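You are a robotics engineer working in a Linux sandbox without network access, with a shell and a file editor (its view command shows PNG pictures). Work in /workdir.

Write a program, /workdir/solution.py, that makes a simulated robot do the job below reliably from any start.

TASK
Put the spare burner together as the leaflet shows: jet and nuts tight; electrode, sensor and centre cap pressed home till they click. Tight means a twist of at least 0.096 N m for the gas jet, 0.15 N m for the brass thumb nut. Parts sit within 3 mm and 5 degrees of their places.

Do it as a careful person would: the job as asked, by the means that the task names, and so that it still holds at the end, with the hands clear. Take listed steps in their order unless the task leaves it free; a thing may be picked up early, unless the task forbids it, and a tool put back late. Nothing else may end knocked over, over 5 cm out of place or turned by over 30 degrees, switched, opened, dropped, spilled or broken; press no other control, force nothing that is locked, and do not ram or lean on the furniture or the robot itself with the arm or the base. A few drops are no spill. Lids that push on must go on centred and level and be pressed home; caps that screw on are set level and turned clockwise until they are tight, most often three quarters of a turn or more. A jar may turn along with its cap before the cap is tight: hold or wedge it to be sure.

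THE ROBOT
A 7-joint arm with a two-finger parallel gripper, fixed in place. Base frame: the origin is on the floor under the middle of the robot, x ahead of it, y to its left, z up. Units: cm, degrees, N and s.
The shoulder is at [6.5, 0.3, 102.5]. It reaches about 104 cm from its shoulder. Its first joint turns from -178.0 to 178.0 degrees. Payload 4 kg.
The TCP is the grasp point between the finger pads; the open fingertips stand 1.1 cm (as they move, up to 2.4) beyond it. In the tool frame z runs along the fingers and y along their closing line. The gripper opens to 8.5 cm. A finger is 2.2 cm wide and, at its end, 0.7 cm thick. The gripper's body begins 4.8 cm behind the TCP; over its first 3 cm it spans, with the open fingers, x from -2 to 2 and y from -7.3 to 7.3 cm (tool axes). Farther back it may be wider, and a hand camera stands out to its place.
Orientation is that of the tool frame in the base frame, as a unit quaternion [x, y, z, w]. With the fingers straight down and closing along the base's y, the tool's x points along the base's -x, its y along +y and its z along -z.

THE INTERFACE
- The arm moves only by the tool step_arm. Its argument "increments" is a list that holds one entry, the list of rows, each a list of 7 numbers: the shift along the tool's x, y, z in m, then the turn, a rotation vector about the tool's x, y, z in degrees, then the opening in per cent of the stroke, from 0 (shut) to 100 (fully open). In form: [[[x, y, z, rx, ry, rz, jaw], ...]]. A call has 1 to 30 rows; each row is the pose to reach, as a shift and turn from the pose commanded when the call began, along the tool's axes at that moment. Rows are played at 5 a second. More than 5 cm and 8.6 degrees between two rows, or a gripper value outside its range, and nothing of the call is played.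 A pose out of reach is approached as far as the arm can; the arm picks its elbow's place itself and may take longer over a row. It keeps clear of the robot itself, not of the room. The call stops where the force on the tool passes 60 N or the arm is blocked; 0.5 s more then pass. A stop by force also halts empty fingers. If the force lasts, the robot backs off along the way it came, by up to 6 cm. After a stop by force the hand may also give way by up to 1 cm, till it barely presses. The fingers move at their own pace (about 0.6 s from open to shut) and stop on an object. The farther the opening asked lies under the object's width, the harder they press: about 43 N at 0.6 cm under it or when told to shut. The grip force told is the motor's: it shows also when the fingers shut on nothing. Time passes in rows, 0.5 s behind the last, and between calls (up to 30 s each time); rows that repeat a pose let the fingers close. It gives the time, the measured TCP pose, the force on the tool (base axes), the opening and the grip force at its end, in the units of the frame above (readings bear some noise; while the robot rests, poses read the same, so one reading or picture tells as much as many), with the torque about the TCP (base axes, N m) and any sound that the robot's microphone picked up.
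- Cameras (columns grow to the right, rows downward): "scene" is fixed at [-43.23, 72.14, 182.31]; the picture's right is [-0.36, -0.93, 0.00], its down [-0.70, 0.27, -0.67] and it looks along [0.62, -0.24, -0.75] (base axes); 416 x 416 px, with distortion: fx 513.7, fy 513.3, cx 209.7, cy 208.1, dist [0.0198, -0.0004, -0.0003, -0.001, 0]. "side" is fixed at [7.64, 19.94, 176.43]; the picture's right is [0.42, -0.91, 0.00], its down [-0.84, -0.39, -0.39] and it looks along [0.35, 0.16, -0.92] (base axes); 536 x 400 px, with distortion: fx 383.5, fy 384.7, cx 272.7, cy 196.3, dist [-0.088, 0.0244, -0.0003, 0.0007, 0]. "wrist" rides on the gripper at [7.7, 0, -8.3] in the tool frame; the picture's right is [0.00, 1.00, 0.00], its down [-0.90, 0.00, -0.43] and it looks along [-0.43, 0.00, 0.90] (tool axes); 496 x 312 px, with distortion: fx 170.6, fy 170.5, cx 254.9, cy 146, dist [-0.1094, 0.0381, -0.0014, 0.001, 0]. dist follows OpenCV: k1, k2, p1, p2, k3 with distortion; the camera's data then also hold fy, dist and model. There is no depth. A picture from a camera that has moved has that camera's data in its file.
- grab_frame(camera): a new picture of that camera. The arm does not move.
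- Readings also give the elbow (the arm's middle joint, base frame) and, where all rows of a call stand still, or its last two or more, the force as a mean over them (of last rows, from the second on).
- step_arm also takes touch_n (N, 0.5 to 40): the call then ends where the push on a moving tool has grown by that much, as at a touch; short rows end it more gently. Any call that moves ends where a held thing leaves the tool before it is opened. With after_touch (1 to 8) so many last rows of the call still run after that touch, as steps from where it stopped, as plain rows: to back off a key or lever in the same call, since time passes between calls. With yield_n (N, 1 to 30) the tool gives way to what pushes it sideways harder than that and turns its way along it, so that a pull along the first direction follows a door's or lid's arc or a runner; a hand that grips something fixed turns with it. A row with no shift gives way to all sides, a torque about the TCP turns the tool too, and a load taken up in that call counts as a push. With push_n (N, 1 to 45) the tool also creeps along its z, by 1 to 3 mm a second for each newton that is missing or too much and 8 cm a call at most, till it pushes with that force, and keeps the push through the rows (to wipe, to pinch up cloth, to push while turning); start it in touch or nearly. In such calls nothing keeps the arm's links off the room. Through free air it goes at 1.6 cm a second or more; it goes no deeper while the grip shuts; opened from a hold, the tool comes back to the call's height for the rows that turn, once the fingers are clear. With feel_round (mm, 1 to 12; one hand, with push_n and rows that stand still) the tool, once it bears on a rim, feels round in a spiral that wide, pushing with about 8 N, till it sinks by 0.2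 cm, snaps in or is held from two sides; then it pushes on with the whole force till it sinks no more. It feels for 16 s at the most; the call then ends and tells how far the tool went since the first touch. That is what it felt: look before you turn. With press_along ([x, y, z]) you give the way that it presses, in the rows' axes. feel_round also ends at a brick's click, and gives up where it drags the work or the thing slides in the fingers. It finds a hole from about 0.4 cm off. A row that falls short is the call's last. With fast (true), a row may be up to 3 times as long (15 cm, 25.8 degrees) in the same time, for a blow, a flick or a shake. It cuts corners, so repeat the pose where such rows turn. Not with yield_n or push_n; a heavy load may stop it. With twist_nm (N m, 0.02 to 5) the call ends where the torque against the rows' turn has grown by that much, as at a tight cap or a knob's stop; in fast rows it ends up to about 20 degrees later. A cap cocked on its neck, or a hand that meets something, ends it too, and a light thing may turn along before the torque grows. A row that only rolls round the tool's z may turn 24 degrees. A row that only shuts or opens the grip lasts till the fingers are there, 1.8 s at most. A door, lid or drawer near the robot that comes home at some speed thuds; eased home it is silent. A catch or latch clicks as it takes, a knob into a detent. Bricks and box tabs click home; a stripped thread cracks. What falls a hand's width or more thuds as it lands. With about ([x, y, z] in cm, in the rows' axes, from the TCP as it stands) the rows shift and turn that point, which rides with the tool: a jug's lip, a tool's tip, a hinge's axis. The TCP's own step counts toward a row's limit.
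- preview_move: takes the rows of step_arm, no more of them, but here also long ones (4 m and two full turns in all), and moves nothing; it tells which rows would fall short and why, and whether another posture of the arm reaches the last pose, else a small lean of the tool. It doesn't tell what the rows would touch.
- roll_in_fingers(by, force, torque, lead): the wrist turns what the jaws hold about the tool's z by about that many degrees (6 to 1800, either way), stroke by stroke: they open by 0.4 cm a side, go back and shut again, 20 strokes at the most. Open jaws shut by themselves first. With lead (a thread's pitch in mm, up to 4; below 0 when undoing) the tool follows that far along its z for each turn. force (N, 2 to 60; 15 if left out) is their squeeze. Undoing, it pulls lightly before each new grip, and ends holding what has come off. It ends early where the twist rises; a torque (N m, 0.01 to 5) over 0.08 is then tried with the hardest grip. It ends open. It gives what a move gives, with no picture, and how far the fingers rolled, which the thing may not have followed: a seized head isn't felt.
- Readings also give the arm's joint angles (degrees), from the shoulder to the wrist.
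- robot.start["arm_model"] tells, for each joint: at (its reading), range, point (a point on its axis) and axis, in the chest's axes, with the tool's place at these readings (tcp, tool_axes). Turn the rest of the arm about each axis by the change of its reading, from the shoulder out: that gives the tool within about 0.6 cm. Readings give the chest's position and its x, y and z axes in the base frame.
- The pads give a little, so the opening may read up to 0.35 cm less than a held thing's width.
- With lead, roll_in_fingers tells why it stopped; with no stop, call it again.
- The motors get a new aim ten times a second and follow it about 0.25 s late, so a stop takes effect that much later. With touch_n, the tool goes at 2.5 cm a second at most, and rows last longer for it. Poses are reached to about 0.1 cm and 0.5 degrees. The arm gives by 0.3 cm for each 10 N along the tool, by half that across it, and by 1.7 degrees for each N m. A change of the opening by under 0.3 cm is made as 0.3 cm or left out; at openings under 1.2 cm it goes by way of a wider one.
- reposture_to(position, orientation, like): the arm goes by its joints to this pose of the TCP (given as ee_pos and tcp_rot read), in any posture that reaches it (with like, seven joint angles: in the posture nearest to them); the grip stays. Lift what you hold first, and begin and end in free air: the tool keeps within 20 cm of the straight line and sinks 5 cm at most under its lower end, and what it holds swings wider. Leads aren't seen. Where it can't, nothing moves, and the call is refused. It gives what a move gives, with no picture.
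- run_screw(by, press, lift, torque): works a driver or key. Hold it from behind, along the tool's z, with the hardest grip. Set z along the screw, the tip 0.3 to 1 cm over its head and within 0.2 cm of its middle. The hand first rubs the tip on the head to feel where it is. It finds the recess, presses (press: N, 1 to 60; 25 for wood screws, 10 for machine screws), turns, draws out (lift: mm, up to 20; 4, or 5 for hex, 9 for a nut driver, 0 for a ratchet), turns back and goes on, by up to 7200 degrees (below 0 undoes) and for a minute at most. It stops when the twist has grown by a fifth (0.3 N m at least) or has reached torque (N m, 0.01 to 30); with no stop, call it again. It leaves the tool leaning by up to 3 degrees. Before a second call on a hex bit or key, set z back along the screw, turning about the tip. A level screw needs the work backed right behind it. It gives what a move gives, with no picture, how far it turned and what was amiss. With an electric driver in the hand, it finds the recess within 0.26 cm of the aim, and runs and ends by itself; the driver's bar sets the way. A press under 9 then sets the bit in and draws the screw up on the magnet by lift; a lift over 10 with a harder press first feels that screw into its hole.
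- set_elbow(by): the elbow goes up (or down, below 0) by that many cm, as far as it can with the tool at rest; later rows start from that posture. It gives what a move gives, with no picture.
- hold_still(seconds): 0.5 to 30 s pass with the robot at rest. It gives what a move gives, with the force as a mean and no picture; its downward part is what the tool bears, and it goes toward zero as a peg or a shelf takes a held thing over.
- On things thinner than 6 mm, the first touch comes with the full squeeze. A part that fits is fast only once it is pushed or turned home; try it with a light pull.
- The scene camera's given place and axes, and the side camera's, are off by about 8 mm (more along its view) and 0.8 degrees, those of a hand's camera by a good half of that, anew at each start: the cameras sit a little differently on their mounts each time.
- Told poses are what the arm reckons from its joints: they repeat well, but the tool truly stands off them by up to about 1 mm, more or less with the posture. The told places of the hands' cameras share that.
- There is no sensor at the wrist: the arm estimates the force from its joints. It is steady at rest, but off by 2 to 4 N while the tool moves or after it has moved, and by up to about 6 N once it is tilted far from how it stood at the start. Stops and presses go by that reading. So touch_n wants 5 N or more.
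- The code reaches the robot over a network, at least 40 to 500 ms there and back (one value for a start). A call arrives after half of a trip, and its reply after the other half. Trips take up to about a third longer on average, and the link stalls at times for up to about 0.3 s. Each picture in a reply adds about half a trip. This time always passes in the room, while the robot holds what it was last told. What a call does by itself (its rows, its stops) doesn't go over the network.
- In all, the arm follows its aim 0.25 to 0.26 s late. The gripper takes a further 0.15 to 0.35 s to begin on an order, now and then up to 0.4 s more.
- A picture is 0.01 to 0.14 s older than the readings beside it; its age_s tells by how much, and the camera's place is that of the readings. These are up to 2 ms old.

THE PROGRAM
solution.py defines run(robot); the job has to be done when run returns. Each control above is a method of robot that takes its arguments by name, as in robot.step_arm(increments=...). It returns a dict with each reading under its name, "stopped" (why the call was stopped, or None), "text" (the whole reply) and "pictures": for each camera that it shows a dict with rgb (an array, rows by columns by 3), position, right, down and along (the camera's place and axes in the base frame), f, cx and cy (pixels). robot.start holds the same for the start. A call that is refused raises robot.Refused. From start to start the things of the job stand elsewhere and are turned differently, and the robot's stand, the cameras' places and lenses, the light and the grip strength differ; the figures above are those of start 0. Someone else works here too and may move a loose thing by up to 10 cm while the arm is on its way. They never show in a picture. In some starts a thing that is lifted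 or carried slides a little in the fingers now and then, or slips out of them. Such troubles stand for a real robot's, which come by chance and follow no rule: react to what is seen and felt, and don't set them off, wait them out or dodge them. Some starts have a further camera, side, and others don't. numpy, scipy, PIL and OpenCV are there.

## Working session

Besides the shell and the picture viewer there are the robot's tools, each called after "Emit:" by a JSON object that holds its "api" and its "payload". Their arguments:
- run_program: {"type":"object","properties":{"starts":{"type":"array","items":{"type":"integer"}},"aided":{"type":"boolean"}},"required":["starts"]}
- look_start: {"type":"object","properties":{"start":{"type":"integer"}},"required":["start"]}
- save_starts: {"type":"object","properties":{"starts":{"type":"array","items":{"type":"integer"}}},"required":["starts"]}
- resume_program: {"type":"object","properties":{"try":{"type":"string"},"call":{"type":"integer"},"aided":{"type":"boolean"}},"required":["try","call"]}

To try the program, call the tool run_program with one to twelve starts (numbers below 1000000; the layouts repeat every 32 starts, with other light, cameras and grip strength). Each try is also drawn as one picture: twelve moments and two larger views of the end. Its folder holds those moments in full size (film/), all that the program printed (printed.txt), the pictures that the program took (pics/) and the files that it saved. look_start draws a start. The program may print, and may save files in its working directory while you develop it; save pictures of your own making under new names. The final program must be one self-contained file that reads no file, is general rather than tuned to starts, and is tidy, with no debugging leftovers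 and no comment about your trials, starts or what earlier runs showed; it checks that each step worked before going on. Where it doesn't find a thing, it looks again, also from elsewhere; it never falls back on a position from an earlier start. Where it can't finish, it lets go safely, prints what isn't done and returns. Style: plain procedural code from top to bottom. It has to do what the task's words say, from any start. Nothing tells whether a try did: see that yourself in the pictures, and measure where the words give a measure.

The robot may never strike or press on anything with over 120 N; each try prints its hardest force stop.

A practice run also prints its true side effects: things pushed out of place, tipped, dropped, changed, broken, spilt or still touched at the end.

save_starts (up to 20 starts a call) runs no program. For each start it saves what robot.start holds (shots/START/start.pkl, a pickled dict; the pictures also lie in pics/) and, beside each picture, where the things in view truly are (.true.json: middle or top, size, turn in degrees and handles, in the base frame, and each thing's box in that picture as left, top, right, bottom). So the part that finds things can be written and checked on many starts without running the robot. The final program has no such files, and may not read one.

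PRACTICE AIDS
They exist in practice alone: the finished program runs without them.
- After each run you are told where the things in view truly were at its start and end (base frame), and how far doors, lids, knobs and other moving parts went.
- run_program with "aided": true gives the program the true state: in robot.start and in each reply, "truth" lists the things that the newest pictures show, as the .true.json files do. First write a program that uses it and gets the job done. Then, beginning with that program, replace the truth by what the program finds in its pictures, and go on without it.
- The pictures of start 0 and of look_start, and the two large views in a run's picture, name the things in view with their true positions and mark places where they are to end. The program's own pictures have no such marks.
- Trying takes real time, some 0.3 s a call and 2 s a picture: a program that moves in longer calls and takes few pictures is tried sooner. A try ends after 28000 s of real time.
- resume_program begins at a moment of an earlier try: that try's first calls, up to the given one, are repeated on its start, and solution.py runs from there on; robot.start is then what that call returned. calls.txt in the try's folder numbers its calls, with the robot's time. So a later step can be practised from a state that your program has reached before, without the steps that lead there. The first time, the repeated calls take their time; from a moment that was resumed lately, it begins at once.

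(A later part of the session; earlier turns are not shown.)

Emit:
{"api": "run_program", "payload": {"starts": [1,2,3,4,5,6,9,10,11,12,13,14], "aided": true}}

```text
start 1: the program ran to its end; ended at 1116 s after 672 calls; force stops 0; side effects: none; picture: runs/029_start1/film.png
truly, at the start (base frame, cm): air sleeve middle [29.7, 34.6, 75.4], turned -179.0 degrees; burner ring middle [25.3, 67.7, 75.5], turned 50.0 degrees; spark guard middle [44.4, 23.4, 77.1], turned 71.0 degrees; gas jet middle [61.4, 38.0, 74.9], turned 83.0 degrees; centre cap middle [39.1, 33.5, 74.7], turned 21.0 degrees; spark electrode middle [60.7, 55.6, 77.0], turned -14.0 degrees; flame sensor middle [66.1, 54.2, 77.1], turned -14.0 degrees; brass thumb nut middle [19.5, 43.6, 75.1], turned -121.0 degrees; brass thumb nut middle [17.7, 52.8, 75.1], turned -88.0 degrees
truly, at the end (base frame, cm): air sleeve middle [29.7, 34.6, 75.4], turned -179.0 degrees; burner ring middle [39.8, 53.4, 79.3], turned -45.0 degrees; spark guard middle [34.2, 47.9, 78.0], turned 75.0 degrees; gas jet middle [61.4, 38.0, 74.9], turned 83.0 degrees; centre cap middle [42.3, 46.9, 75.6], turned 56.0 degrees; spark electrode middle [60.7, 55.6, 77.0], turned -14.0 degrees; flame sensor middle [66.1, 54.2, 77.1], turned -14.0 degrees; brass thumb nut middle [19.5, 43.6, 75.1], turned -121.0 degrees; brass thumb nut middle [17.7, 52.8, 75.1], turned -88.0 degrees; burner pan middle [39.7, 53.4, 76.5], turned -45.0 degrees; probe holder middle [63.4, 54.9, 75.0], turned -14.0 degrees; burner leaflet middle [43.9, 83.0, 87.3], turned -45.0 degrees

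start 2: the program ran to its end; ended at 1762 s after 1038 calls; force stops 0; side effects: none; picture: runs/029_start2/film.png
truly, at the start (base frame, cm): air sleeve middle [51.3, 16.9, 75.4], turned 20.0 degrees; burner ring middle [24.8, 53.0, 75.5], turned 50.0 degrees; spark guard middle [58.0, 23.2, 77.1], turned 82.0 degrees; gas jet middle [33.2, 19.3, 74.9], turned 171.0 degrees; centre cap middle [46.9, 10.5, 74.7], turned 0.0 degrees; spark electrode middle [58.1, 38.2, 77.0], turned -77.0 degrees; flame sensor middle [59.4, 32.8, 77.1], turned -77.0 degrees; brass thumb nut middle [44.9, 18.1, 75.1], turned -35.0 degrees; brass thumb nut middle [37.3, 13.1, 75.1], turned 147.0 degrees
truly, at the end (base frame, cm): air sleeve middle [51.3, 16.8, 75.4], turned 20.0 degrees; burner ring middle [39.7, 38.4, 79.3], turned -45.0 degrees; spark guard middle [48.9, 19.7, 75.4], turned 103.0 degrees; gas jet middle [33.2, 19.3, 74.9], turned 171.0 degrees; centre cap middle [41.6, 30.7, 76.2], turned 4.0 degrees; spark electrode middle [58.1, 38.2, 77.0], turned -77.0 degrees; flame sensor middle [59.4, 32.8, 77.1], turned -77.0 degrees; brass thumb nut middle [44.8, 18.0, 75.1], turned -38.0 degrees; brass thumb nut middle [37.3, 13.1, 75.1], turned 147.0 degrees; probe holder middle [58.7, 35.5, 75.0], turned -77.0 degrees; burner pan middle [39.7, 38.3, 76.5], turned -45.0 degrees

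start 3: the program ran to its end; ended at 1656 s after 935 calls; force stops 0; side effects: none; picture: runs/029_start3/film.png
truly, at the start (base frame, cm): air sleeve middle [44.3, -12.1, 75.4], turned -156.0 degrees; burner ring middle [53.3, 32.1, 75.5], turned -19.0 degrees; spark guard middle [69.7, -2.6, 77.1], turned -22.0 degrees; gas jet middle [31.7, 1.8, 74.9], turned 71.0 degrees; centre cap middle [34.0, -13.5, 74.7], turned 31.0 degrees; spark electrode middle [62.4, -8.0, 77.0], turned -77.0 degrees; flame sensor middle [63.7, -13.4, 77.1], turned -77.0 degrees; brass thumb nut middle [34.5, -4.6, 75.1], turned 175.0 degrees; brass thumb nut middle [37.1, 30.4, 75.1], turned 155.0 degrees; burner pan middle [51.7, 9.7, 76.5], turned -90.0 degrees; burner leaflet middle [75.6, 27.7, 87.3], turned -90.0 degrees; lamp board middle [43.7, 57.2, 74.8], turned -90.0 degrees; pink filter middle [58.2, 57.2, 74.6], turned -90.0 degrees
truly, at the end (base frame, cm): air sleeve middle [44.3, -12.1, 75.4], turned -156.0 degrees; burner ring middle [51.7, 9.8, 79.3], turned -90.0 degrees; spark guard middle [62.9, 2.1, 75.5], turned 56.0 degrees; gas jet middle [31.7, 1.8, 74.9], turned 71.0 degrees; centre cap middle [44.9, 6.4, 75.6], turned 24.0 degrees; spark electrode middle [62.4, -8.0, 77.0], turned -77.0 degrees; flame sensor middle [63.7, -13.4, 77.1], turned -77.0 degrees; brass thumb nut middle [34.5, -4.6, 75.1], turned 175.0 degrees; brass thumb nut middle [37.1, 30.4, 75.1], turned 155.0 degrees; probe holder middle [63.1, -10.7, 75.0], turned -77.0 degrees; burner pan middle [51.7, 9.7, 76.5], turned -90.0 degrees

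start 4: the program ran to its end; ended at 1232 s after 810 calls; force stops 0; side effects: none; picture: runs/029_start4/film.png
truly, at the start (base frame, cm): air sleeve middle [56.0, 24.0, 75.4], turned -67.0 degrees; burner ring middle [24.4, 57.6, 75.5], turned 55.0 degrees; spark guard middle [50.0, 26.7, 77.1], turned -37.0 degrees; gas jet middle [40.7, 19.0, 74.9], turned -116.0 degrees; centre cap middle [48.8, 19.5, 74.7], turned 2.0 degrees; spark electrode middle [58.3, 37.9, 77.0], turned -55.0 degrees; flame sensor middle [61.5, 33.3, 77.1], turned -55.0 degrees; brass thumb nut middle [5.5, 48.1, 75.1], turned 164.0 degrees; brass thumb nut middle [30.0, 23.6, 75.1], turned -135.0 degrees
truly, at the end (base frame, cm): air sleeve middle [56.0, 24.0, 75.4], turned -67.0 degrees; burner ring middle [39.8, 43.4, 79.3], turned -45.0 degrees; spark guard middle [34.2, 37.8, 78.0], turned -77.0 degrees; gas jet middle [40.7, 19.0, 74.9], turned -116.0 degrees; centre cap middle [39.8, 43.4, 80.9], turned 53.0 degrees; spark electrode middle [58.3, 37.9, 77.0], turned -55.0 degrees; flame sensor middle [61.5, 33.3, 77.1], turned -55.0 degrees; brass thumb nut middle [5.5, 48.1, 75.1], turned 164.0 degrees; brass thumb nut middle [30.0, 23.6, 75.1], turned -135.0 degrees; burner pan middle [39.7, 43.4, 76.5], turned -45.0 degrees; probe holder middle [59.9, 35.6, 75.0], turned -55.0 degrees; burner leaflet middle [43.9, 73.0, 87.3], turned -45.0 degrees

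start 5: the program ran to its end; ended at 934 s after 526 calls; force stops 0; side effects: none; picture: runs/029_start5/film.png
truly, at the start (base frame, cm): air sleeve middle [45.2, -20.6, 75.4], turned -59.0 degrees; burner ring middle [51.1, 25.7, 75.5], turned -11.0 degrees; spark guard middle [37.4, -11.8, 77.1], turned -55.0 degrees; gas jet middle [34.7, -6.9, 74.9], turned -155.0 degrees; centre cap middle [34.1, -19.2, 74.7], turned 54.0 degrees; spark electrode middle [61.4, -17.0, 77.0], turned -61.0 degrees; flame sensor middle [64.1, -21.9, 77.1], turned -61.0 degrees; brass thumb nut middle [30.2, -3.3, 75.1], turned -88.0 degrees; brass thumb nut middle [32.3, 22.2, 75.1], turned 27.0 degrees
truly, at the end (base frame, cm): air sleeve middle [45.2, -20.6, 75.4], turned -59.0 degrees; burner ring middle [51.7, 2.6, 79.3], turned -90.0 degrees; spark guard middle [43.9, 2.6, 78.0], turned 38.0 degrees; gas jet middle [34.2, -7.1, 74.9], turned -160.0 degrees; centre cap middle [51.7, 2.6, 80.9], turned 49.0 degrees; spark electrode middle [61.4, -17.0, 77.0], turned -61.0 degrees; flame sensor middle [64.1, -21.9, 77.1], turned -61.0 degrees; brass thumb nut middle [30.2, -3.3, 75.1], turned -88.0 degrees; brass thumb nut middle [32.3, 22.2, 75.1], turned 27.0 degrees; burner pan middle [51.7, 2.6, 76.5], turned -90.0 degrees; probe holder middle [62.7, -19.4, 75.0], turned -61.0 degrees; burner leaflet middle [75.6, 20.6, 87.3], turned -90.0 degrees

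start 6: the program ran to its end; ended at 1021 s after 683 calls; force stops 0; side effects: none; picture: runs/029_start6/film.png
truly, at the start (base frame, cm): air sleeve middle [39.9, 28.1, 75.4], turned 76.0 degrees; burner ring middle [14.7, 64.1, 75.5], turned 51.0 degrees; spark guard middle [51.3, 51.3, 77.1], turned -153.0 degrees; gas jet middle [5.3, 45.0, 74.9], turned 83.0 degrees; centre cap middle [34.4, 20.7, 74.7], turned -56.0 degrees; spark electrode middle [48.0, 41.7, 77.0], turned -63.0 degrees; flame sensor middle [50.5, 36.7, 77.1], turned -63.0 degrees; brass thumb nut middle [8.7, 40.1, 75.1], turned 165.0 degrees; brass thumb nut middle [7.2, 49.3, 75.1], turned -4.0 degrees; burner pan middle [29.7, 48.4, 76.5], turned -45.0 degrees; probe holder middle [49.3, 39.2, 75.0], turned -63.0 degrees
truly, at the end (base frame, cm): air sleeve middle [39.9, 28.1, 75.4], turned 76.0 degrees; burner ring middle [29.7, 48.3, 79.3], turned -45.0 degrees; spark guard middle [24.1, 42.9, 78.0], turned 118.0 degrees; gas jet middle [5.3, 45.0, 74.9], turned 83.0 degrees; centre cap middle [31.9, 42.5, 75.6], turned -106.0 degrees; spark electrode middle [48.0, 41.7, 77.0], turned -63.0 degrees; flame sensor middle [50.5, 36.7, 77.1], turned -63.0 degrees; brass thumb nut middle [8.7, 40.1, 75.1], turned 165.0 degrees; brass thumb nut middle [7.2, 49.3, 75.1], turned -4.0 degrees; burner pan middle [29.7, 48.4, 76.5], turned -45.0 degrees; probe holder middle [49.3, 39.2, 75.0], turned -63.0 degrees; burner leaflet middle [33.9, 78.0, 87.3], turned -45.0 degrees

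start 9: the program ran to its end; ended at 1306 s after 815 calls; force stops 0; side effects: none; picture: runs/029_start9/film.png
truly, at the start (base frame, cm): air sleeve middle [55.1, 24.1, 75.4], turned 179.0 degrees; burner ring middle [33.0, 58.8, 75.5], turned 44.0 degrees; spark guard middle [47.0, 19.9, 77.1], turned 129.0 degrees; gas jet middle [37.4, 26.7, 74.9], turned -56.0 degrees; centre cap middle [56.8, 13.3, 74.7], turned -120.0 degrees; spark electrode middle [73.3, 39.6, 77.0], turned -72.0 degrees; flame sensor middle [75.0, 34.3, 77.1], turned -72.0 degrees; brass thumb nut middle [29.7, 43.0, 75.1], turned -165.0 degrees; brass thumb nut middle [21.5, 40.0, 75.1], turned -100.0 degrees; burner pan middle [49.7, 43.4, 76.5], turned -45.0 degrees; probe holder middle [74.2, 36.9, 75.0], turned -72.0 degrees
truly, at the end (base frame, cm): air sleeve middle [55.1, 24.1, 75.4], turned 179.0 degrees; burner ring middle [49.8, 43.4, 79.3], turned -45.0 degrees; spark guard middle [44.2, 37.9, 78.0], turned 164.0 degrees; gas jet middle [37.4, 26.7, 74.9], turned -56.0 degrees; centre cap middle [51.4, 35.8, 76.2], turned -123.0 degrees; spark electrode middle [73.3, 39.6, 77.0], turned -72.0 degrees; flame sensor middle [75.0, 34.3, 77.1], turned -72.0 degrees; brass thumb nut middle [29.7, 43.0, 75.1], turned -165.0 degrees; brass thumb nut middle [21.5, 40.0, 75.1], turned -100.0 degrees; burner pan middle [49.7, 43.4, 76.5], turned -45.0 degrees; probe holder middle [74.2, 36.9, 75.0], turned -72.0 degrees; burner leaflet middle [53.9, 73.0, 87.3], turned -45.0 degrees

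start 10: the program ran to its end; ended at 1053 s after 597 calls; force stops 0; side effects: none; picture: runs/029_start10/film.png
truly, at the start (base frame, cm): air sleeve middle [49.0, 26.8, 75.4], turned 175.0 degrees; burner ring middle [25.8, 69.7, 75.5], turned 44.0 degrees; spark guard middle [61.8, 55.8, 77.1], turned 139.0 degrees; gas jet middle [21.1, 40.5, 74.9], turned -140.0 degrees; centre cap middle [40.3, 28.3, 74.7], turned 17.0 degrees; spark electrode middle [57.9, 46.7, 77.0], turned -41.0 degrees; flame sensor middle [62.1, 43.0, 77.1], turned -41.0 degrees; brass thumb nut middle [12.0, 51.6, 75.1], turned 63.0 degrees; brass thumb nut middle [21.7, 49.7, 75.1], turned -72.0 degrees
truly, at the end (base frame, cm): air sleeve middle [49.0, 26.8, 75.4], turned 175.0 degrees; burner ring middle [39.7, 53.3, 79.3], turned -45.0 degrees; spark guard middle [56.9, 55.9, 75.5], turned 102.0 degrees; gas jet middle [21.1, 40.5, 74.9], turned -140.0 degrees; centre cap middle [39.7, 53.3, 80.9], turned 76.0 degrees; spark electrode middle [57.9, 46.7, 77.0], turned -41.0 degrees; flame sensor middle [62.1, 43.0, 77.1], turned -41.0 degrees; brass thumb nut middle [12.0, 51.6, 75.1], turned 63.0 degrees; brass thumb nut middle [21.7, 49.7, 75.1], turned -72.0 degrees; burner pan middle [39.7, 53.4, 76.5], turned -45.0 degrees; probe holder middle [60.0, 44.9, 75.0], turned -41.0 degrees; burner leaflet middle [43.9, 83.0, 87.3], turned -45.0 degrees

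start 11: the program ran to its end; ended at 1141 s after 735 calls; force stops 0; side effects: none; picture: runs/029_start11/film.png
truly, at the start (base frame, cm): air sleeve middle [54.2, 37.4, 75.4], turned 73.0 degrees; burner ring middle [21.7, 68.6, 75.5], turned 45.0 degrees; spark guard middle [40.7, 34.9, 77.1], turned -151.0 degrees; gas jet middle [32.7, 28.0, 74.9], turned -179.0 degrees; centre cap middle [42.2, 28.1, 74.7], turned -31.0 degrees; spark electrode middle [52.5, 49.7, 77.0], turned -58.0 degrees; flame sensor middle [55.4, 45.0, 77.1], turned -58.0 degrees; brass thumb nut middle [4.4, 64.8, 75.1], turned 41.0 degrees; brass thumb nut middle [15.0, 52.1, 75.1], turned -177.0 degrees; burner pan middle [34.7, 53.4, 76.5], turned -45.0 degrees; probe holder middle [53.9, 47.3, 75.0], turned -58.0 degrees
truly, at the end (base frame, cm): air sleeve middle [54.2, 37.4, 75.4], turned 73.0 degrees; burner ring middle [34.5, 53.1, 79.3], turned -48.0 degrees; spark guard middle [28.7, 47.9, 78.0], turned -79.0 degrees; gas jet middle [32.7, 28.0, 74.9], turned -179.0 degrees; centre cap middle [37.0, 45.9, 75.6], turned -32.0 degrees; spark electrode middle [52.5, 49.7, 77.0], turned -58.0 degrees; flame sensor middle [55.4, 45.0, 77.1], turned -58.0 degrees; brass thumb nut middle [4.4, 64.8, 75.1], turned 41.0 degrees; brass thumb nut middle [15.0, 52.1, 75.1], turned -177.0 degrees; burner pan middle [34.5, 53.1, 76.5], turned -48.0 degrees; probe holder middle [53.9, 47.3, 75.0], turned -58.0 degrees; burner leaflet middle [38.9, 83.0, 87.3], turned -45.0 degrees

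start 12: the program ran to its end; ended at 1002 s after 671 calls; force stops 0; side effects: none; picture: runs/029_start12/film.png
truly, at the start (base frame, cm): air sleeve middle [66.7, 26.0, 75.4], turned -152.0 degrees; burner ring middle [25.0, 57.2, 75.5], turned 76.0 degrees; spark guard middle [52.4, 17.6, 77.1], turned 38.0 degrees; gas jet middle [45.1, 24.1, 74.9], turned -51.0 degrees; centre cap middle [34.9, 23.5, 74.7], turned 148.0 degrees; spark electrode middle [67.7, 45.7, 77.0], turned -47.0 degrees; flame sensor middle [71.5, 41.6, 77.1], turned -47.0 degrees; brass thumb nut middle [12.8, 44.2, 75.1], turned -3.0 degrees; brass thumb nut middle [25.7, 40.2, 75.1], turned 27.0 degrees; burner pan middle [44.7, 43.4, 76.5], turned -45.0 degrees; probe holder middle [69.6, 43.7, 75.0], turned -47.0 degrees
truly, at the end (base frame, cm): air sleeve middle [66.7, 26.0, 75.4], turned -152.0 degrees; burner ring middle [44.7, 42.6, 79.3], turned -50.0 degrees; spark guard middle [48.8, 29.6, 75.4], turned 17.0 degrees; gas jet middle [45.1, 24.1, 74.9], turned -51.0 degrees; centre cap middle [44.7, 42.6, 80.9], turned 152.0 degrees; spark electrode middle [67.7, 45.7, 77.0], turned -47.0 degrees; flame sensor middle [71.5, 41.6, 77.1], turned -47.0 degrees; brass thumb nut middle [12.8, 44.2, 75.1], turned -3.0 degrees; brass thumb nut middle [25.7, 40.2, 75.1], turned 27.0 degrees; probe holder middle [69.6, 43.7, 75.0], turned -47.0 degrees; burner pan middle [44.8, 42.5, 76.5], turned -50.0 degrees

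start 13: the program ran to its end; ended at 1093 s after 700 calls; force stops 0; side effects: none; picture: runs/029_start13/film.png
truly, at the start (base frame, cm): air sleeve middle [36.8, 23.0, 75.4], turned -131.0 degrees; burner ring middle [29.4, 60.2, 75.5], turned 51.0 degrees; spark guard middle [59.3, 24.9, 77.1], turned 62.0 degrees; gas jet middle [47.0, 24.3, 74.9], turned -89.0 degrees; centre cap middle [53.8, 18.0, 74.7], turned -179.0 degrees; spark electrode middle [69.2, 44.5, 77.0], turned -82.0 degrees; flame sensor middle [70.0, 39.0, 77.1], turned -82.0 degrees; brass thumb nut middle [21.4, 43.7, 75.1], turned -97.0 degrees; brass thumb nut middle [16.0, 45.9, 75.1], turned -170.0 degrees
truly, at the end (base frame, cm): air sleeve middle [36.8, 23.0, 75.4], turned -131.0 degrees; burner ring middle [44.7, 43.5, 79.3], turned -45.0 degrees; spark guard middle [39.2, 37.9, 78.0], turned 14.0 degrees; gas jet middle [46.9, 24.3, 74.9], turned -89.0 degrees; centre cap middle [46.0, 35.9, 75.6], turned -170.0 degrees; spark electrode middle [69.2, 44.5, 77.0], turned -82.0 degrees; flame sensor middle [70.0, 39.0, 77.1], turned -82.0 degrees; brass thumb nut middle [21.4, 43.7, 75.1], turned -97.0 degrees; brass thumb nut middle [16.0, 45.9, 75.1], turned -170.0 degrees; burner pan middle [44.7, 43.4, 76.5], turned -45.0 degrees; probe holder middle [69.6, 41.7, 75.0], turned -82.0 degrees; burner leaflet middle [48.9, 73.0, 87.3], turned -45.0 degrees

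start 14: the program ran to its end; ended at 1087 s after 643 calls; force stops 0; side effects: none; picture: runs/029_start14/film.png
truly, at the start (base frame, cm): air sleeve middle [52.9, 13.7, 75.4], turned 27.0 degrees; burner ring middle [27.2, 52.0, 75.5], turned 57.0 degrees; spark guard middle [39.9, 15.2, 77.1], turned -91.0 degrees; gas jet middle [47.3, 10.0, 74.9], turned -32.0 degrees; centre cap middle [66.5, 24.6, 74.7], turned -178.0 degrees; spark electrode middle [65.6, 33.7, 77.0], turned -15.0 degrees; flame sensor middle [71.0, 32.3, 77.1], turned -15.0 degrees; brass thumb nut middle [46.5, 17.3, 75.1], turned 132.0 degrees; brass thumb nut middle [26.1, 30.6, 75.1], turned 54.0 degrees; burner pan middle [44.7, 38.4, 76.5], turned -45.0 degrees; probe holder middle [68.3, 33.0, 75.0], turned -15.0 degrees; burner leaflet middle [48.9, 68.0, 87.3], turned -45.0 degrees
truly, at the end (base frame, cm): air sleeve middle [52.9, 13.4, 75.4], turned 25.0 degrees; burner ring middle [44.7, 38.4, 79.3], turned -45.0 degrees; spark guard middle [55.9, 17.4, 75.5], turned 144.0 degrees; gas jet middle [47.3, 10.0, 74.9], turned -32.0 degrees; centre cap middle [44.7, 38.4, 80.9], turned -177.0 degrees; spark electrode middle [65.6, 33.7, 77.0], turned -15.0 degrees; flame sensor middle [71.0, 32.3, 77.1], turned -15.0 degrees; brass thumb nut middle [46.5, 17.3, 75.1], turned 132.0 degrees; brass thumb nut middle [26.1, 30.6, 75.1], turned 54.0 degrees; probe holder middle [68.3, 33.0, 75.0], turned -15.0 degrees; burner pan middle [44.7, 38.4, 76.5], turned -45.0 degrees
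```

```bash
cd /workdir && python3 dev/s.py 029 | sed 's/ lean[^ ]*//g; s/tall |jet |sleeve |electrode |sensor//; s/DROP-wall carry_over!/DROP/g' | cut -c1-500; for s in 2 3 10 12 14; do echo "-- $s"; awk '/^== .*guard/,0' runs/029_start$s/log.txt | grep "resting\|choose_grip\|FORCED\|support spark\|spark guard@.*s0.*TRUE\|close_on " | grep -v "#" | cut -c1-170 | head -32; done
```

```text
029_start1  |ring S f2 |nut |nut |cap DROP S rest0 close_on! pick_up! S rest0 ends pick_up! S rest0 ends pick_up! S rest0 ends pick_up! S rest0 ends pick_up! S rest0 ends pick_up! 
      Stopped the centre cap couldn't be fetched and fitted |guard DROP S rest90 noplace set_down rest0 f3 OK 1115.8
029_start2  |ring S SLIP carry_over! S rest28 f2 |nut |nut |cap DROP S rest15 pick_up! S rest15 ends close_on! pick_up! S rest15 pick_up! S rest15 close_on! pick_up! S rest15 close_on! pick_up! S rest15 ends close_on! pick_up! 
      Stopped the centre cap couldn't be fetched and fitted |guard THUD DROP S rest90 pick_up! S rest90 pick_up! S rest90 close_on! pick_up! S rest90 ends close_on! pick_up! S rest90 close_on! pick_up! S rest90 close_on! pick_up! 
      Stopped the spark guard couldn't be fetched and fitted OK 1762.2
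029_start3  |ring S f2 |nut |nut |cap DROP S rest0 close_on! pick_up! S rest0 pick_up! S rest0 close_on! pick_up! S rest0 ends close_on! pick_up! S rest0 ends pick_up! S rest0 ends pick_up! 
      Stopped the centre cap couldn't be fetched and fitted |guard DROP S rest90 pick_up! S rest90 ends pick_up! S rest90 pick_up! S rest90 pick_up! S rest90 ends pick_up! S rest90 pick_up! 
      Stopped the spark guard couldn't be fetched and fitted OK 1655.9
029_start4  |ring S f2 |nut |nut |cap DROP S rest180 pick_up! S rest180 noplace set_down rest90 noplace set_down rest0 f4 p1 |guard DROP S rest90 ends pick_up! S rest90 pick_up! S rest90 close_on! pick_up! S rest90 ends pick_up! S rest90 noplace set_down rest0 f3 OK 1232.1
029_start5  |ring S f2 |nut |nut |cap DROP S rest39 f1 p1 |guard THUD DROP S rest90 pick_up! S rest90 close_on! pick_up! S rest90 noplace set_down rest0 f3 OK 933.2
029_start6  |ring S pick_up! S f2 |nut |nut |cap DROP S rest0 ends pick_up! S rest0 ends pick_up! S rest0 close_on! pick_up! S rest0 ends pick_up! S rest0 ends pick_up! S rest0 ends close_on! pick_up! 
      Stopped the centre cap couldn't be fetched and fitted |guard DROP S rest38 f2 OK 1021.2
029_start9  |ring S f2 |nut |nut |cap DROP S rest16 ends close_on! pick_up! S rest15 ends pick_up! S rest15 ends close_on! pick_up! S rest15 close_on! pick_up! S rest15 ends pick_up! S rest15 ends close_on! pick_up! 
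      Stopped the centre cap couldn't be fetched and fitted |guard DROP S rest90 ends SLIP close_on! pick_up! S rest90 ends pick_up! S rest90 noplace set_down rest0 f3 OK 1306.1
029_start10  |ring S f2 |nut |nut |cap DROP S rest23 f1 p1 |guard DROP S pick_up! S rest90 pick_up! S rest90 ends pick_up! S rest90 ends pick_up! S rest90 ends close_on! pick_up! S rest90 ends pick_up! 
      Stopped the spark guard couldn't be fetched and fitted OK 1053.3
029_start11  |ring S f2 |nut |nut |cap DROP S rest16 pick_up! S rest16 close_on! pick_up! S rest16 ends close_on! pick_up! S rest16 ends close_on! pick_up! S rest16 close_on! pick_up! S rest16 ends close_on! pick_up! 
      Stopped the centre cap couldn't be fetched and fitted |guard DROP S rest74 ends noplace set_down rest90 noplace set_down rest0 PANMOVED f4 OK 1141.1
029_start12  |ring S f2 |nut |nut |cap DROP S rest46 f3 p2 |guard DROP S rest90 ends pick_up! S rest90 ends pick_up! S rest90 close_on! pick_up! S rest90 ends pick_up! S rest90 ends close_on! pick_up! PANMOVED S rest90 close_on! pick_up! 
      Stopped the spark guard couldn't be fetched and fitted OK 1001.7
029_start13  |ring S f2 |nut |nut |cap pick_up! S DROP S rest0 ends close_on! pick_up! S rest0 ends close_on! pick_up! S rest0 ends pick_up! S rest0 ends pick_up! S rest0 ends pick_up! 
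      Stopped the centre cap couldn't be fetched and fitted |guard DROP S rest90 ends noplace set_down rest90 noplace set_down rest0 f4 OK 1092.5
029_start14  |ring S f2 |nut |nut |cap DROP S rest36 f3 p1 |guard DROP S rest90 ends pick_up! S rest90 ends pick_up! S rest90 ends pick_up! S rest90 ends pick_up! S rest90 ends pick_up! S rest90 pick_up! 
      Stopped the spark guard couldn't be fetched and fitted OK 1086.7
-- 2
>> choose_grip  -> [[57.73 23.39 80.9  90.    0.  ], 0.08] 
>> choose_grip  -> [[57.76 23.24 80.9  60.    0.  ], 0.06] 
>> support spark guard 1 0.49
>> support spark guard 1 0.58
>> close_on  -> True 
>> pick_up [spark guard@[57.78 23.24 74.  ] ax[0. 0. 1.] yaw0.0 s0.55] -> True TRUE [57.9, 23.3, 77.1] yaw 82.0 tilt 0
>> FORCED DROP spark guard wall [49.36 30.29 89.04 60.    0.  ] 12.694200388109543
     spark guard@[45.32 43.83 75.77] ax[-0.62  0.    0.79] yaw180.0 s0.41 TRUE [48.9, 19.7, 75.4] yaw 103.0 tilt 90
>> resting  -> spark guard@[45.22 43.66 75.77] ax[-0.62 -0.    0.79] yaw-179.8 TRUE [48.9, 19.7, 75.4] yaw 103.0 tilt 90
>> choose_grip  -> [[ 41.28  43.64  81.97 180.23 -38.  ], 0.22] 
>> choose_grip  -> [[ 42.21  44.37  81.97 180.23 -38.  ], 0.31] 
>> support spark guard 1 0.14
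>> pick_up [spark guard@[46.14 44.38 75.77] ax[-0.62 -0.    0.79] yaw-179.8 s0.41] -> False TRUE [48.9, 19.7, 75.4] yaw 103.0 tilt 90
     spark guard@[45.11 44.07 75.77] ax[-0.31 -0.53  0.79] yaw-120.0 s0.40 TRUE [48.9, 19.7, 75.4] yaw 103.0 tilt 90
>> resting  -> spark guard@[44.86 43.82 75.77] ax[ 0.06 -0.61  0.79] yaw-84.6 TRUE [48.9, 19.7, 75.4] yaw 103.0 tilt 90
>> choose_grip  -> [[45.24 39.91 81.97 95.45 38.  ], 0.20] 
>> choose_grip  -> [[45.74 40.42 81.97 95.45 38.  ], 0.13] 
>> support spark guard 1 0.19
>> pick_up [spark guard@[45.37 44.34 75.77] ax[ 0.06 -0.61  0.79] yaw-84.6 s0.40] -> False TRUE [48.9, 19.7, 75.4] yaw 103.0 tilt 90
     spark guard@[49.64  4.01 75.36] ax[0.25 0.92 0.29] yaw75.0 s0.39 TRUE [48.9, 19.7, 75.4] yaw 103.0 tilt 90
>> resting  -> spark guard@[49.63  6.44 74.41] ax[0.69 0.72 0.03] yaw-49.2 TRUE [48.9, 19.7, 75.4] yaw 103.0 tilt 90
>> choose_grip  -> [[ 53.52  10.47  76.41  46.03 -30.  ], 0.31] 
>> support spark guard 4 0.25
>> support spark guard 1 0.24
>> close_on  -> False 
>> pick_up [spark guard@[49.63  6.44 74.41] ax[0.69 0.72 0.03] yaw-49.2 s0.39] -> False TRUE [48.9, 19.7, 75.4] yaw 103.0 tilt 90
     spark guard@[48.74 46.5  75.36] ax[-0.83  0.48  0.29] yaw150.0 s0.39 TRUE [48.9, 19.7, 75.4] yaw 103.0 tilt 90
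>> resting  -> spark guard@[45.48 50.74 74.08] ax[ 0.69 -0.72  0.01] yaw-174.5 TRUE [48.9, 19.7, 75.4] yaw 103.0 tilt 90
>> choose_grip  -> [[ 49.14  46.94  76.07 -46.11 -20.  ], 13.82] 
>> choose_grip_by_ends  -> [[47.63 48.51 74.69 43.89  0.  ], 11.48, 6.22] 
>> support spark guard 4 0.41
>> support spark guard 1 0.22
-- 3
>> choose_grip  -> [[ 69.44  -2.35  81.05 120.   -10.  ], 1.45] 
>> choose_grip  -> [[69.53 -2.59 81.05 15.   10.  ], 1.33] 
>> support spark guard 1 0.52
>> support spark guard 1 0.63
>> close_on  -> True 
>> pick_up [spark guard@[69.66 -2.58 74.  ] ax[0. 0. 1.] yaw0.0 s0.55] -> True TRUE [69.7, -2.6, 77.1] yaw -22.0 tilt 0
>> FORCED DROP spark guard wall [60.58  3.52 89.17 15.   10.  ] 10.853392271873235
     spark guard@[59.55  9.83 75.77] ax[-0.59 -0.16  0.79] yaw-165.0 s0.43 TRUE [62.9, 2.1, 75.5] yaw 56.0 tilt 90
>> resting  -> spark guard@[59.44  9.72 75.77] ax[-0.31 -0.53  0.79] yaw-120.0 TRUE [62.9, 2.1, 75.5] yaw 56.0 tilt 90
>> choose_grip  -> [[57.47  6.31 81.97 60.02 38.  ], 0.27] 
>> choose_grip  -> [[58.36  6.2  81.97 60.02 38.  ], 0.21] 
>> support spark guard 1 0.24
>> pick_up [spark guard@[60.33  9.61 75.77] ax[-0.31 -0.53  0.79] yaw-120.0 s0.43] -> False TRUE [62.9, 2.1, 75.5] yaw 56.0 tilt 90
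     spark guard@[59.54  9.49 75.77] ax[-0.44  0.44  0.79] yaw135.0 s0.49 TRUE [62.9, 2.1, 75.5] yaw 56.0 tilt 90
>> resting  -> spark guard@[60.65  8.78 76.26] ax[-0.49  0.82  0.29] yaw120.8 TRUE [62.9, 2.1, 75.5] yaw 56.0 tilt 90
>> choose_grip  -> [[ 57.9   13.4   79.56 120.81 -30.  ], 11.56] 
>> choose_grip_by_ends  -> [[59.14 11.33 76.8  30.81  0.  ], 10.80, 6.65] 
>> support spark guard 4 0.26
>> support spark guard 1 0.04
>> pick_up [spark guard@[60.65  8.78 76.26] ax[-0.49  0.82  0.29] yaw120.8 s0.49] -> False TRUE [62.9, 2.1, 75.5] yaw 56.0 tilt 90
     spark guard@[ 57.27 -22.32  74.87] ax[-0.31  0.53  0.79] yaw120.0 s0.47 TRUE [62.9, 2.1, 75.5] yaw 56.0 tilt 90
>> resting  -> spark guard@[ 60.87 -21.19  76.17] ax[-1.   -0.02  0.03] yaw-126.6 TRUE [62.9, 2.1, 75.5] yaw 56.0 tilt 90
>> choose_grip  -> [[ 54.43 -21.32  77.62   1.14  60.  ], 1.68] 
>> support spark guard 4 0.25
>> support spark guard 1 0.00
>> pick_up [spark guard@[ 60.87 -21.19  76.17] ax[-1.   -0.02  0.03] yaw-126.6 s0.47] -> False TRUE [62.9, 2.1, 75.5] yaw 56.0 tilt 90
     spark guard@[ 49.14 -22.1   74.87] ax[0.   0.62 0.79] yaw90.0 s0.42 TRUE [62.9, 2.1, 75.5] yaw 56.0 tilt 90
>> resting  -> spark guard@[ 46.81 -21.6   77.17] ax[ 0.94  0.15 -0.29] yaw9.2 TRUE [62.9, 2.1, 75.5] yaw 56.0 tilt 90
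>> choose_grip  -> [[ 51.53 -20.84  77.61   9.23   0.  ], 5.17] 
>> support spark guard 4 0.18
>> pick_up [spark guard@[ 46.81 -21.6   77.17] ax[ 0.94  0.15 -0.29] yaw9.2 s0.42] -> False TRUE [62.9, 2.1, 75.5] yaw 56.0 tilt 90
     spark guard@[59.46  9.49 75.77] ax[-0.44  0.44  0.79] yaw135.0 s0.43 TRUE [62.9, 2.1, 75.5] yaw 56.0 tilt 90
-- 10
>> choose_grip  -> [[61.55 55.63 81.13 60.   20.  ], 2.67] 
>> choose_grip  -> [[61.65 55.5  81.13 60.   20.  ], 2.53] 
>> support spark guard 1 0.45
>> support spark guard 1 0.60
>> close_on  -> True 
>> pick_up [spark guard@[61.81 55.73 74.  ] ax[0. 0. 1.] yaw0.0 s0.46] -> True TRUE [61.8, 55.8, 77.1] yaw 137.0 tilt 0
>> FORCED DROP spark guard wall [50.93 54.47 90.12 60.   20.  ] 11.192373137040013
     spark guard@[59.82 56.69 75.42] ax[-0.97 -0.26  0.  ] yaw-165.0 s0.50 TRUE [56.9, 55.9, 75.5] yaw 102.0 tilt 90
>> choose_grip  -> [[ 54.72  55.32  77.34 195.   -20.  ], 2.01] 
>> support spark guard 0 0.00
>> pick_up [spark guard@[59.82 56.69 75.42] ax[-0.97 -0.26  0.  ] yaw-165.0 s0.50] -> False TRUE [56.9, 55.9, 75.5] yaw 102.0 tilt 90
     spark guard@[45.49 59.08 75.77] ax[-0.31 -0.53  0.79] yaw-120.0 s0.38 TRUE [56.9, 55.9, 75.5] yaw 102.0 tilt 90
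>> resting  -> spark guard@[45.31 59.01 75.77] ax[-0.03 -0.62  0.79] yaw-92.5 TRUE [56.9, 55.9, 75.5] yaw 102.0 tilt 90
>> choose_grip  -> [[45.13 55.08 81.97 87.49 38.  ], 0.71] 
>> choose_grip  -> [[45.41 55.05 81.97 87.49 38.  ], 0.40] 
>> support spark guard 1 0.16
>> pick_up [spark guard@[45.58 58.97 75.77] ax[-0.03 -0.62  0.79] yaw-92.5 s0.38] -> False TRUE [56.9, 55.9, 75.5] yaw 102.0 tilt 90
     spark guard@[45.46 58.91 75.77] ax[-0.62  0.    0.79] yaw180.0 s0.43 TRUE [56.9, 55.9, 75.5] yaw 102.0 tilt 90
>> resting  -> spark guard@[45.71 58.38 78.07] ax[-0.78  0.55 -0.29] yaw144.6 TRUE [56.9, 55.9, 75.5] yaw 102.0 tilt 90
>> choose_grip  -> [[ 42.03  61.    78.53 144.58  20.  ], 19.36] 
>> choose_grip_by_ends  -> [[42.94 59.61 76.88 54.58  0.  ], 1.33, 6.65] 
>> support spark guard 4 0.21
>> support spark guard 1 0.09
>> pick_up [spark guard@[45.71 58.38 78.07] ax[-0.78  0.55 -0.29] yaw144.6 s0.43] -> False TRUE [56.9, 55.9, 75.5] yaw 102.0 tilt 90
     spark guard@[45.38 58.99 75.77] ax[-0.62  0.    0.79] yaw180.0 s0.43 TRUE [56.9, 55.9, 75.5] yaw 102.0 tilt 90
>> resting  -> spark guard@[40.49 61.92 76.32] ax[ 0.92 -0.38 -0.  ] yaw-22.6 TRUE [56.9, 55.9, 75.5] yaw 102.0 tilt 90
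>> choose_grip  -> [[ 44.86  60.11  78.24 157.44 -20.  ], 19.63] 
>> choose_grip_by_ends  -> [[43.12 60.18 76.94 67.44  0.  ], 1.83, 6.20] 
>> support spark guard 4 0.21
>> pick_up [spark guard@[40.49 61.92 76.32] ax[ 0.92 -0.38 -0.  ] yaw-22.6 s0.43] -> False TRUE [56.9, 55.9, 75.5] yaw 102.0 tilt 90
     spark guard@[33.91 47.65 75.77] ax[ 0.59 -0.16  0.79] yaw-15.0 s0.37 TRUE [56.9, 55.9, 75.5] yaw 102.0 tilt 90
>> resting  -> spark guard@[39.04 44.12 76.32] ax[-0.81  0.59 -0.  ] yaw144.2 TRUE [56.9, 55.9, 75.5] yaw 102.0 tilt 90
-- 12
>> choose_grip  -> [[52.38 17.68 80.9  60.    0.  ], 0.05] 
>> choose_grip  -> [[52.45 17.44 80.9  60.    0.  ], 0.02] 
>> support spark guard 1 0.49
>> support spark guard 1 0.54
>> close_on  -> True 
>> pick_up [spark guard@[52.46 17.45 74.  ] ax[0. 0. 1.] yaw0.0 s0.66] -> True TRUE [52.6, 17.6, 77.1] yaw 39.0 tilt 0
>> FORCED DROP spark guard wall [47.76 33.19 89.84 60.    0.  ] 10.578201861115016
     spark guard@[50.36 48.72 75.77] ax[-0.62  0.    0.79] yaw180.0 s0.49 TRUE [48.9, 30.2, 75.5] yaw 14.0 tilt 90
>> resting  -> spark guard@[45.51 50.19 79.1 ] ax[ 0.87 -0.13 -0.48] yaw-18.0 TRUE [48.9, 30.2, 75.5] yaw 14.0 tilt 90
>> choose_grip  -> [[ 49.85  49.55  78.6  171.56   0.  ], 16.80] 
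>> choose_grip_by_ends  -> [[48.2  49.79 76.85 81.56  0.  ], 10.99, 6.70] 
>> support spark guard 4 0.29
>> support spark guard 1 0.07
>> pick_up [spark guard@[45.51 50.19 79.1 ] ax[ 0.87 -0.13 -0.48] yaw-18.0 s0.49] -> False TRUE [48.9, 30.2, 75.5] yaw 14.0 tilt 90
     spark guard@[50.44 49.23 75.77] ax[-0.62  0.    0.79] yaw180.0 s0.44 TRUE [48.9, 30.2, 75.5] yaw 14.0 tilt 90
>> resting  -> spark guard@[45.23 50.21 79.38] ax[ 0.85 -0.13 -0.51] yaw-15.9 TRUE [48.9, 30.2, 75.5] yaw 14.0 tilt 90
>> choose_grip  -> [[ 49.49  49.55  78.75 171.13   0.  ], 16.91] 
>> choose_grip_by_ends  -> [[47.87 49.8  76.99 81.13  0.  ], 11.06, 6.68] 
>> support spark guard 4 0.31
>> support spark guard 1 0.12
>> pick_up [spark guard@[45.23 50.21 79.38] ax[ 0.85 -0.13 -0.51] yaw-15.9 s0.44] -> False TRUE [48.9, 30.2, 75.5] yaw 14.0 tilt 90
     spark guard@[57.1  11.19 75.36] ax[0.25 0.92 0.29] yaw75.0 s0.49 TRUE [48.9, 30.2, 75.5] yaw 14.0 tilt 90
>> resting  -> spark guard@[57.69 14.32 74.6 ] ax[ 0.71  0.71 -0.01] yaw-51.5 TRUE [48.9, 30.2, 75.5] yaw 14.0 tilt 90
>> choose_grip  -> [[ 61.41  18.05  76.46  45.11 -20.  ], 1.17] 
>> support spark guard 4 0.23
>> support spark guard 1 0.24
>> close_on  -> False 
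>> pick_up [spark guard@[57.69 14.32 74.6 ] ax[ 0.71  0.71 -0.01] yaw-51.5 s0.49] -> False TRUE [48.9, 30.2, 75.5] yaw 14.0 tilt 90
     spark guard@[50.36 48.72 75.77] ax[-0.62  0.    0.79] yaw180.0 s0.48 TRUE [48.9, 30.2, 75.5] yaw 14.0 tilt 90
>> resting  -> spark guard@[45.65 52.63 76.32] ax[ 0.81 -0.58 -0.  ] yaw-35.7 TRUE [48.9, 30.2, 75.5] yaw 14.0 tilt 90
>> choose_grip  -> [[ 50.2   49.36  78.16 -35.67 -30.  ], 13.37] 
>> choose_grip_by_ends  -> [[48.17 50.82 76.94 54.33  0.  ], 12.19, 6.20] 
-- 14
>> choose_grip  -> [[39.95 15.14 80.9  90.    0.  ], 0.14] 
>> choose_grip  -> [[39.86 15.14 80.9  90.    0.  ], 0.06] 
>> support spark guard 1 0.53
>> support spark guard 1 0.65
>> close_on  -> True 
>> pick_up [spark guard@[39.87 15.14 74.  ] ax[0. 0. 1.] yaw0.0 s0.72] -> True TRUE [39.9, 15.1, 77.1] yaw -91.0 tilt 0
>> FORCED DROP spark guard wall [42.2  26.21 89.85 90.    0.  ] 12.35892776719738
     spark guard@[50.47 43.69 75.77] ax[-0.62  0.    0.79] yaw180.0 s0.49 TRUE [55.9, 17.4, 75.5] yaw 144.0 tilt 90
>> resting  -> spark guard@[45.78 47.69 76.32] ax[ 0.8 -0.6 -0. ] yaw-37.1 TRUE [55.9, 17.4, 75.5] yaw 144.0 tilt 90
>> choose_grip  -> [[ 50.25  44.31  78.16 -37.1  -30.  ], 13.46] 
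>> choose_grip_by_ends  -> [[48.25 45.82 76.94 52.9   0.  ], 12.15, 6.20] 
>> support spark guard 4 0.22
>> support spark guard 1 0.13
>> pick_up [spark guard@[45.78 47.69 76.32] ax[ 0.8 -0.6 -0. ] yaw-37.1 s0.49] -> False TRUE [55.9, 17.4, 75.5] yaw 144.0 tilt 90
     spark guard@[50.48 44.22 75.77] ax[-0.62  0.    0.79] yaw180.0 s0.43 TRUE [55.9, 17.4, 75.5] yaw 144.0 tilt 90
>> resting  -> spark guard@[45.29 45.29 79.44] ax[ 0.84 -0.16 -0.52] yaw-8.9 TRUE [55.9, 17.4, 75.5] yaw 144.0 tilt 90
>> choose_grip  -> [[ 49.76  44.46  78.78 -10.58 -20.  ], 12.83] 
>> choose_grip_by_ends  -> [[47.9  44.81 77.01 79.42  0.  ], 10.98, 6.67] 
>> support spark guard 4 0.30
>> support spark guard 1 0.11
>> pick_up [spark guard@[45.29 45.29 79.44] ax[ 0.84 -0.16 -0.52] yaw-8.9 s0.43] -> False TRUE [55.9, 17.4, 75.5] yaw 144.0 tilt 90
     spark guard@[50.22 44.04 75.77] ax[-0.31 -0.53  0.79] yaw-120.0 s0.47 TRUE [55.9, 17.4, 75.5] yaw 144.0 tilt 90
>> resting  -> spark guard@[50.45 45.1  76.26] ax[ 0.3  -0.91  0.29] yaw-71.6 TRUE [55.9, 17.4, 75.5] yaw 144.0 tilt 90
>> choose_grip  -> [[ 52.15  39.99  79.56 -71.63 -30.  ], 12.35] 
>> choose_grip_by_ends  -> [[50.81 42.1  76.8  18.37  0.  ], 1.42, 6.65] 
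>> support spark guard 4 0.19
>> pick_up [spark guard@[50.45 45.1  76.26] ax[ 0.3  -0.91  0.29] yaw-71.6 s0.47] -> False TRUE [55.9, 17.4, 75.5] yaw 144.0 tilt 90
     spark guard@[51.14 43.88 76.26] ax[-0.83  0.48  0.29] yaw150.0 s0.36 TRUE [55.9, 17.4, 75.5] yaw 144.0 tilt 90
>> resting  -> spark guard@[51.68 43.85 76.26] ax[-0.88  0.39  0.29] yaw156.3 TRUE [55.9, 17.4, 75.5] yaw 144.0 tilt 90
>> choose_grip  -> [[ 46.75  46.02  79.56 156.26 -30.  ], 11.64] 
>> choose_grip_by_ends  -> [[48.96 45.04 76.8  66.26  0.  ], 10.80, 6.65] 
>> support spark guard 4 0.23
```

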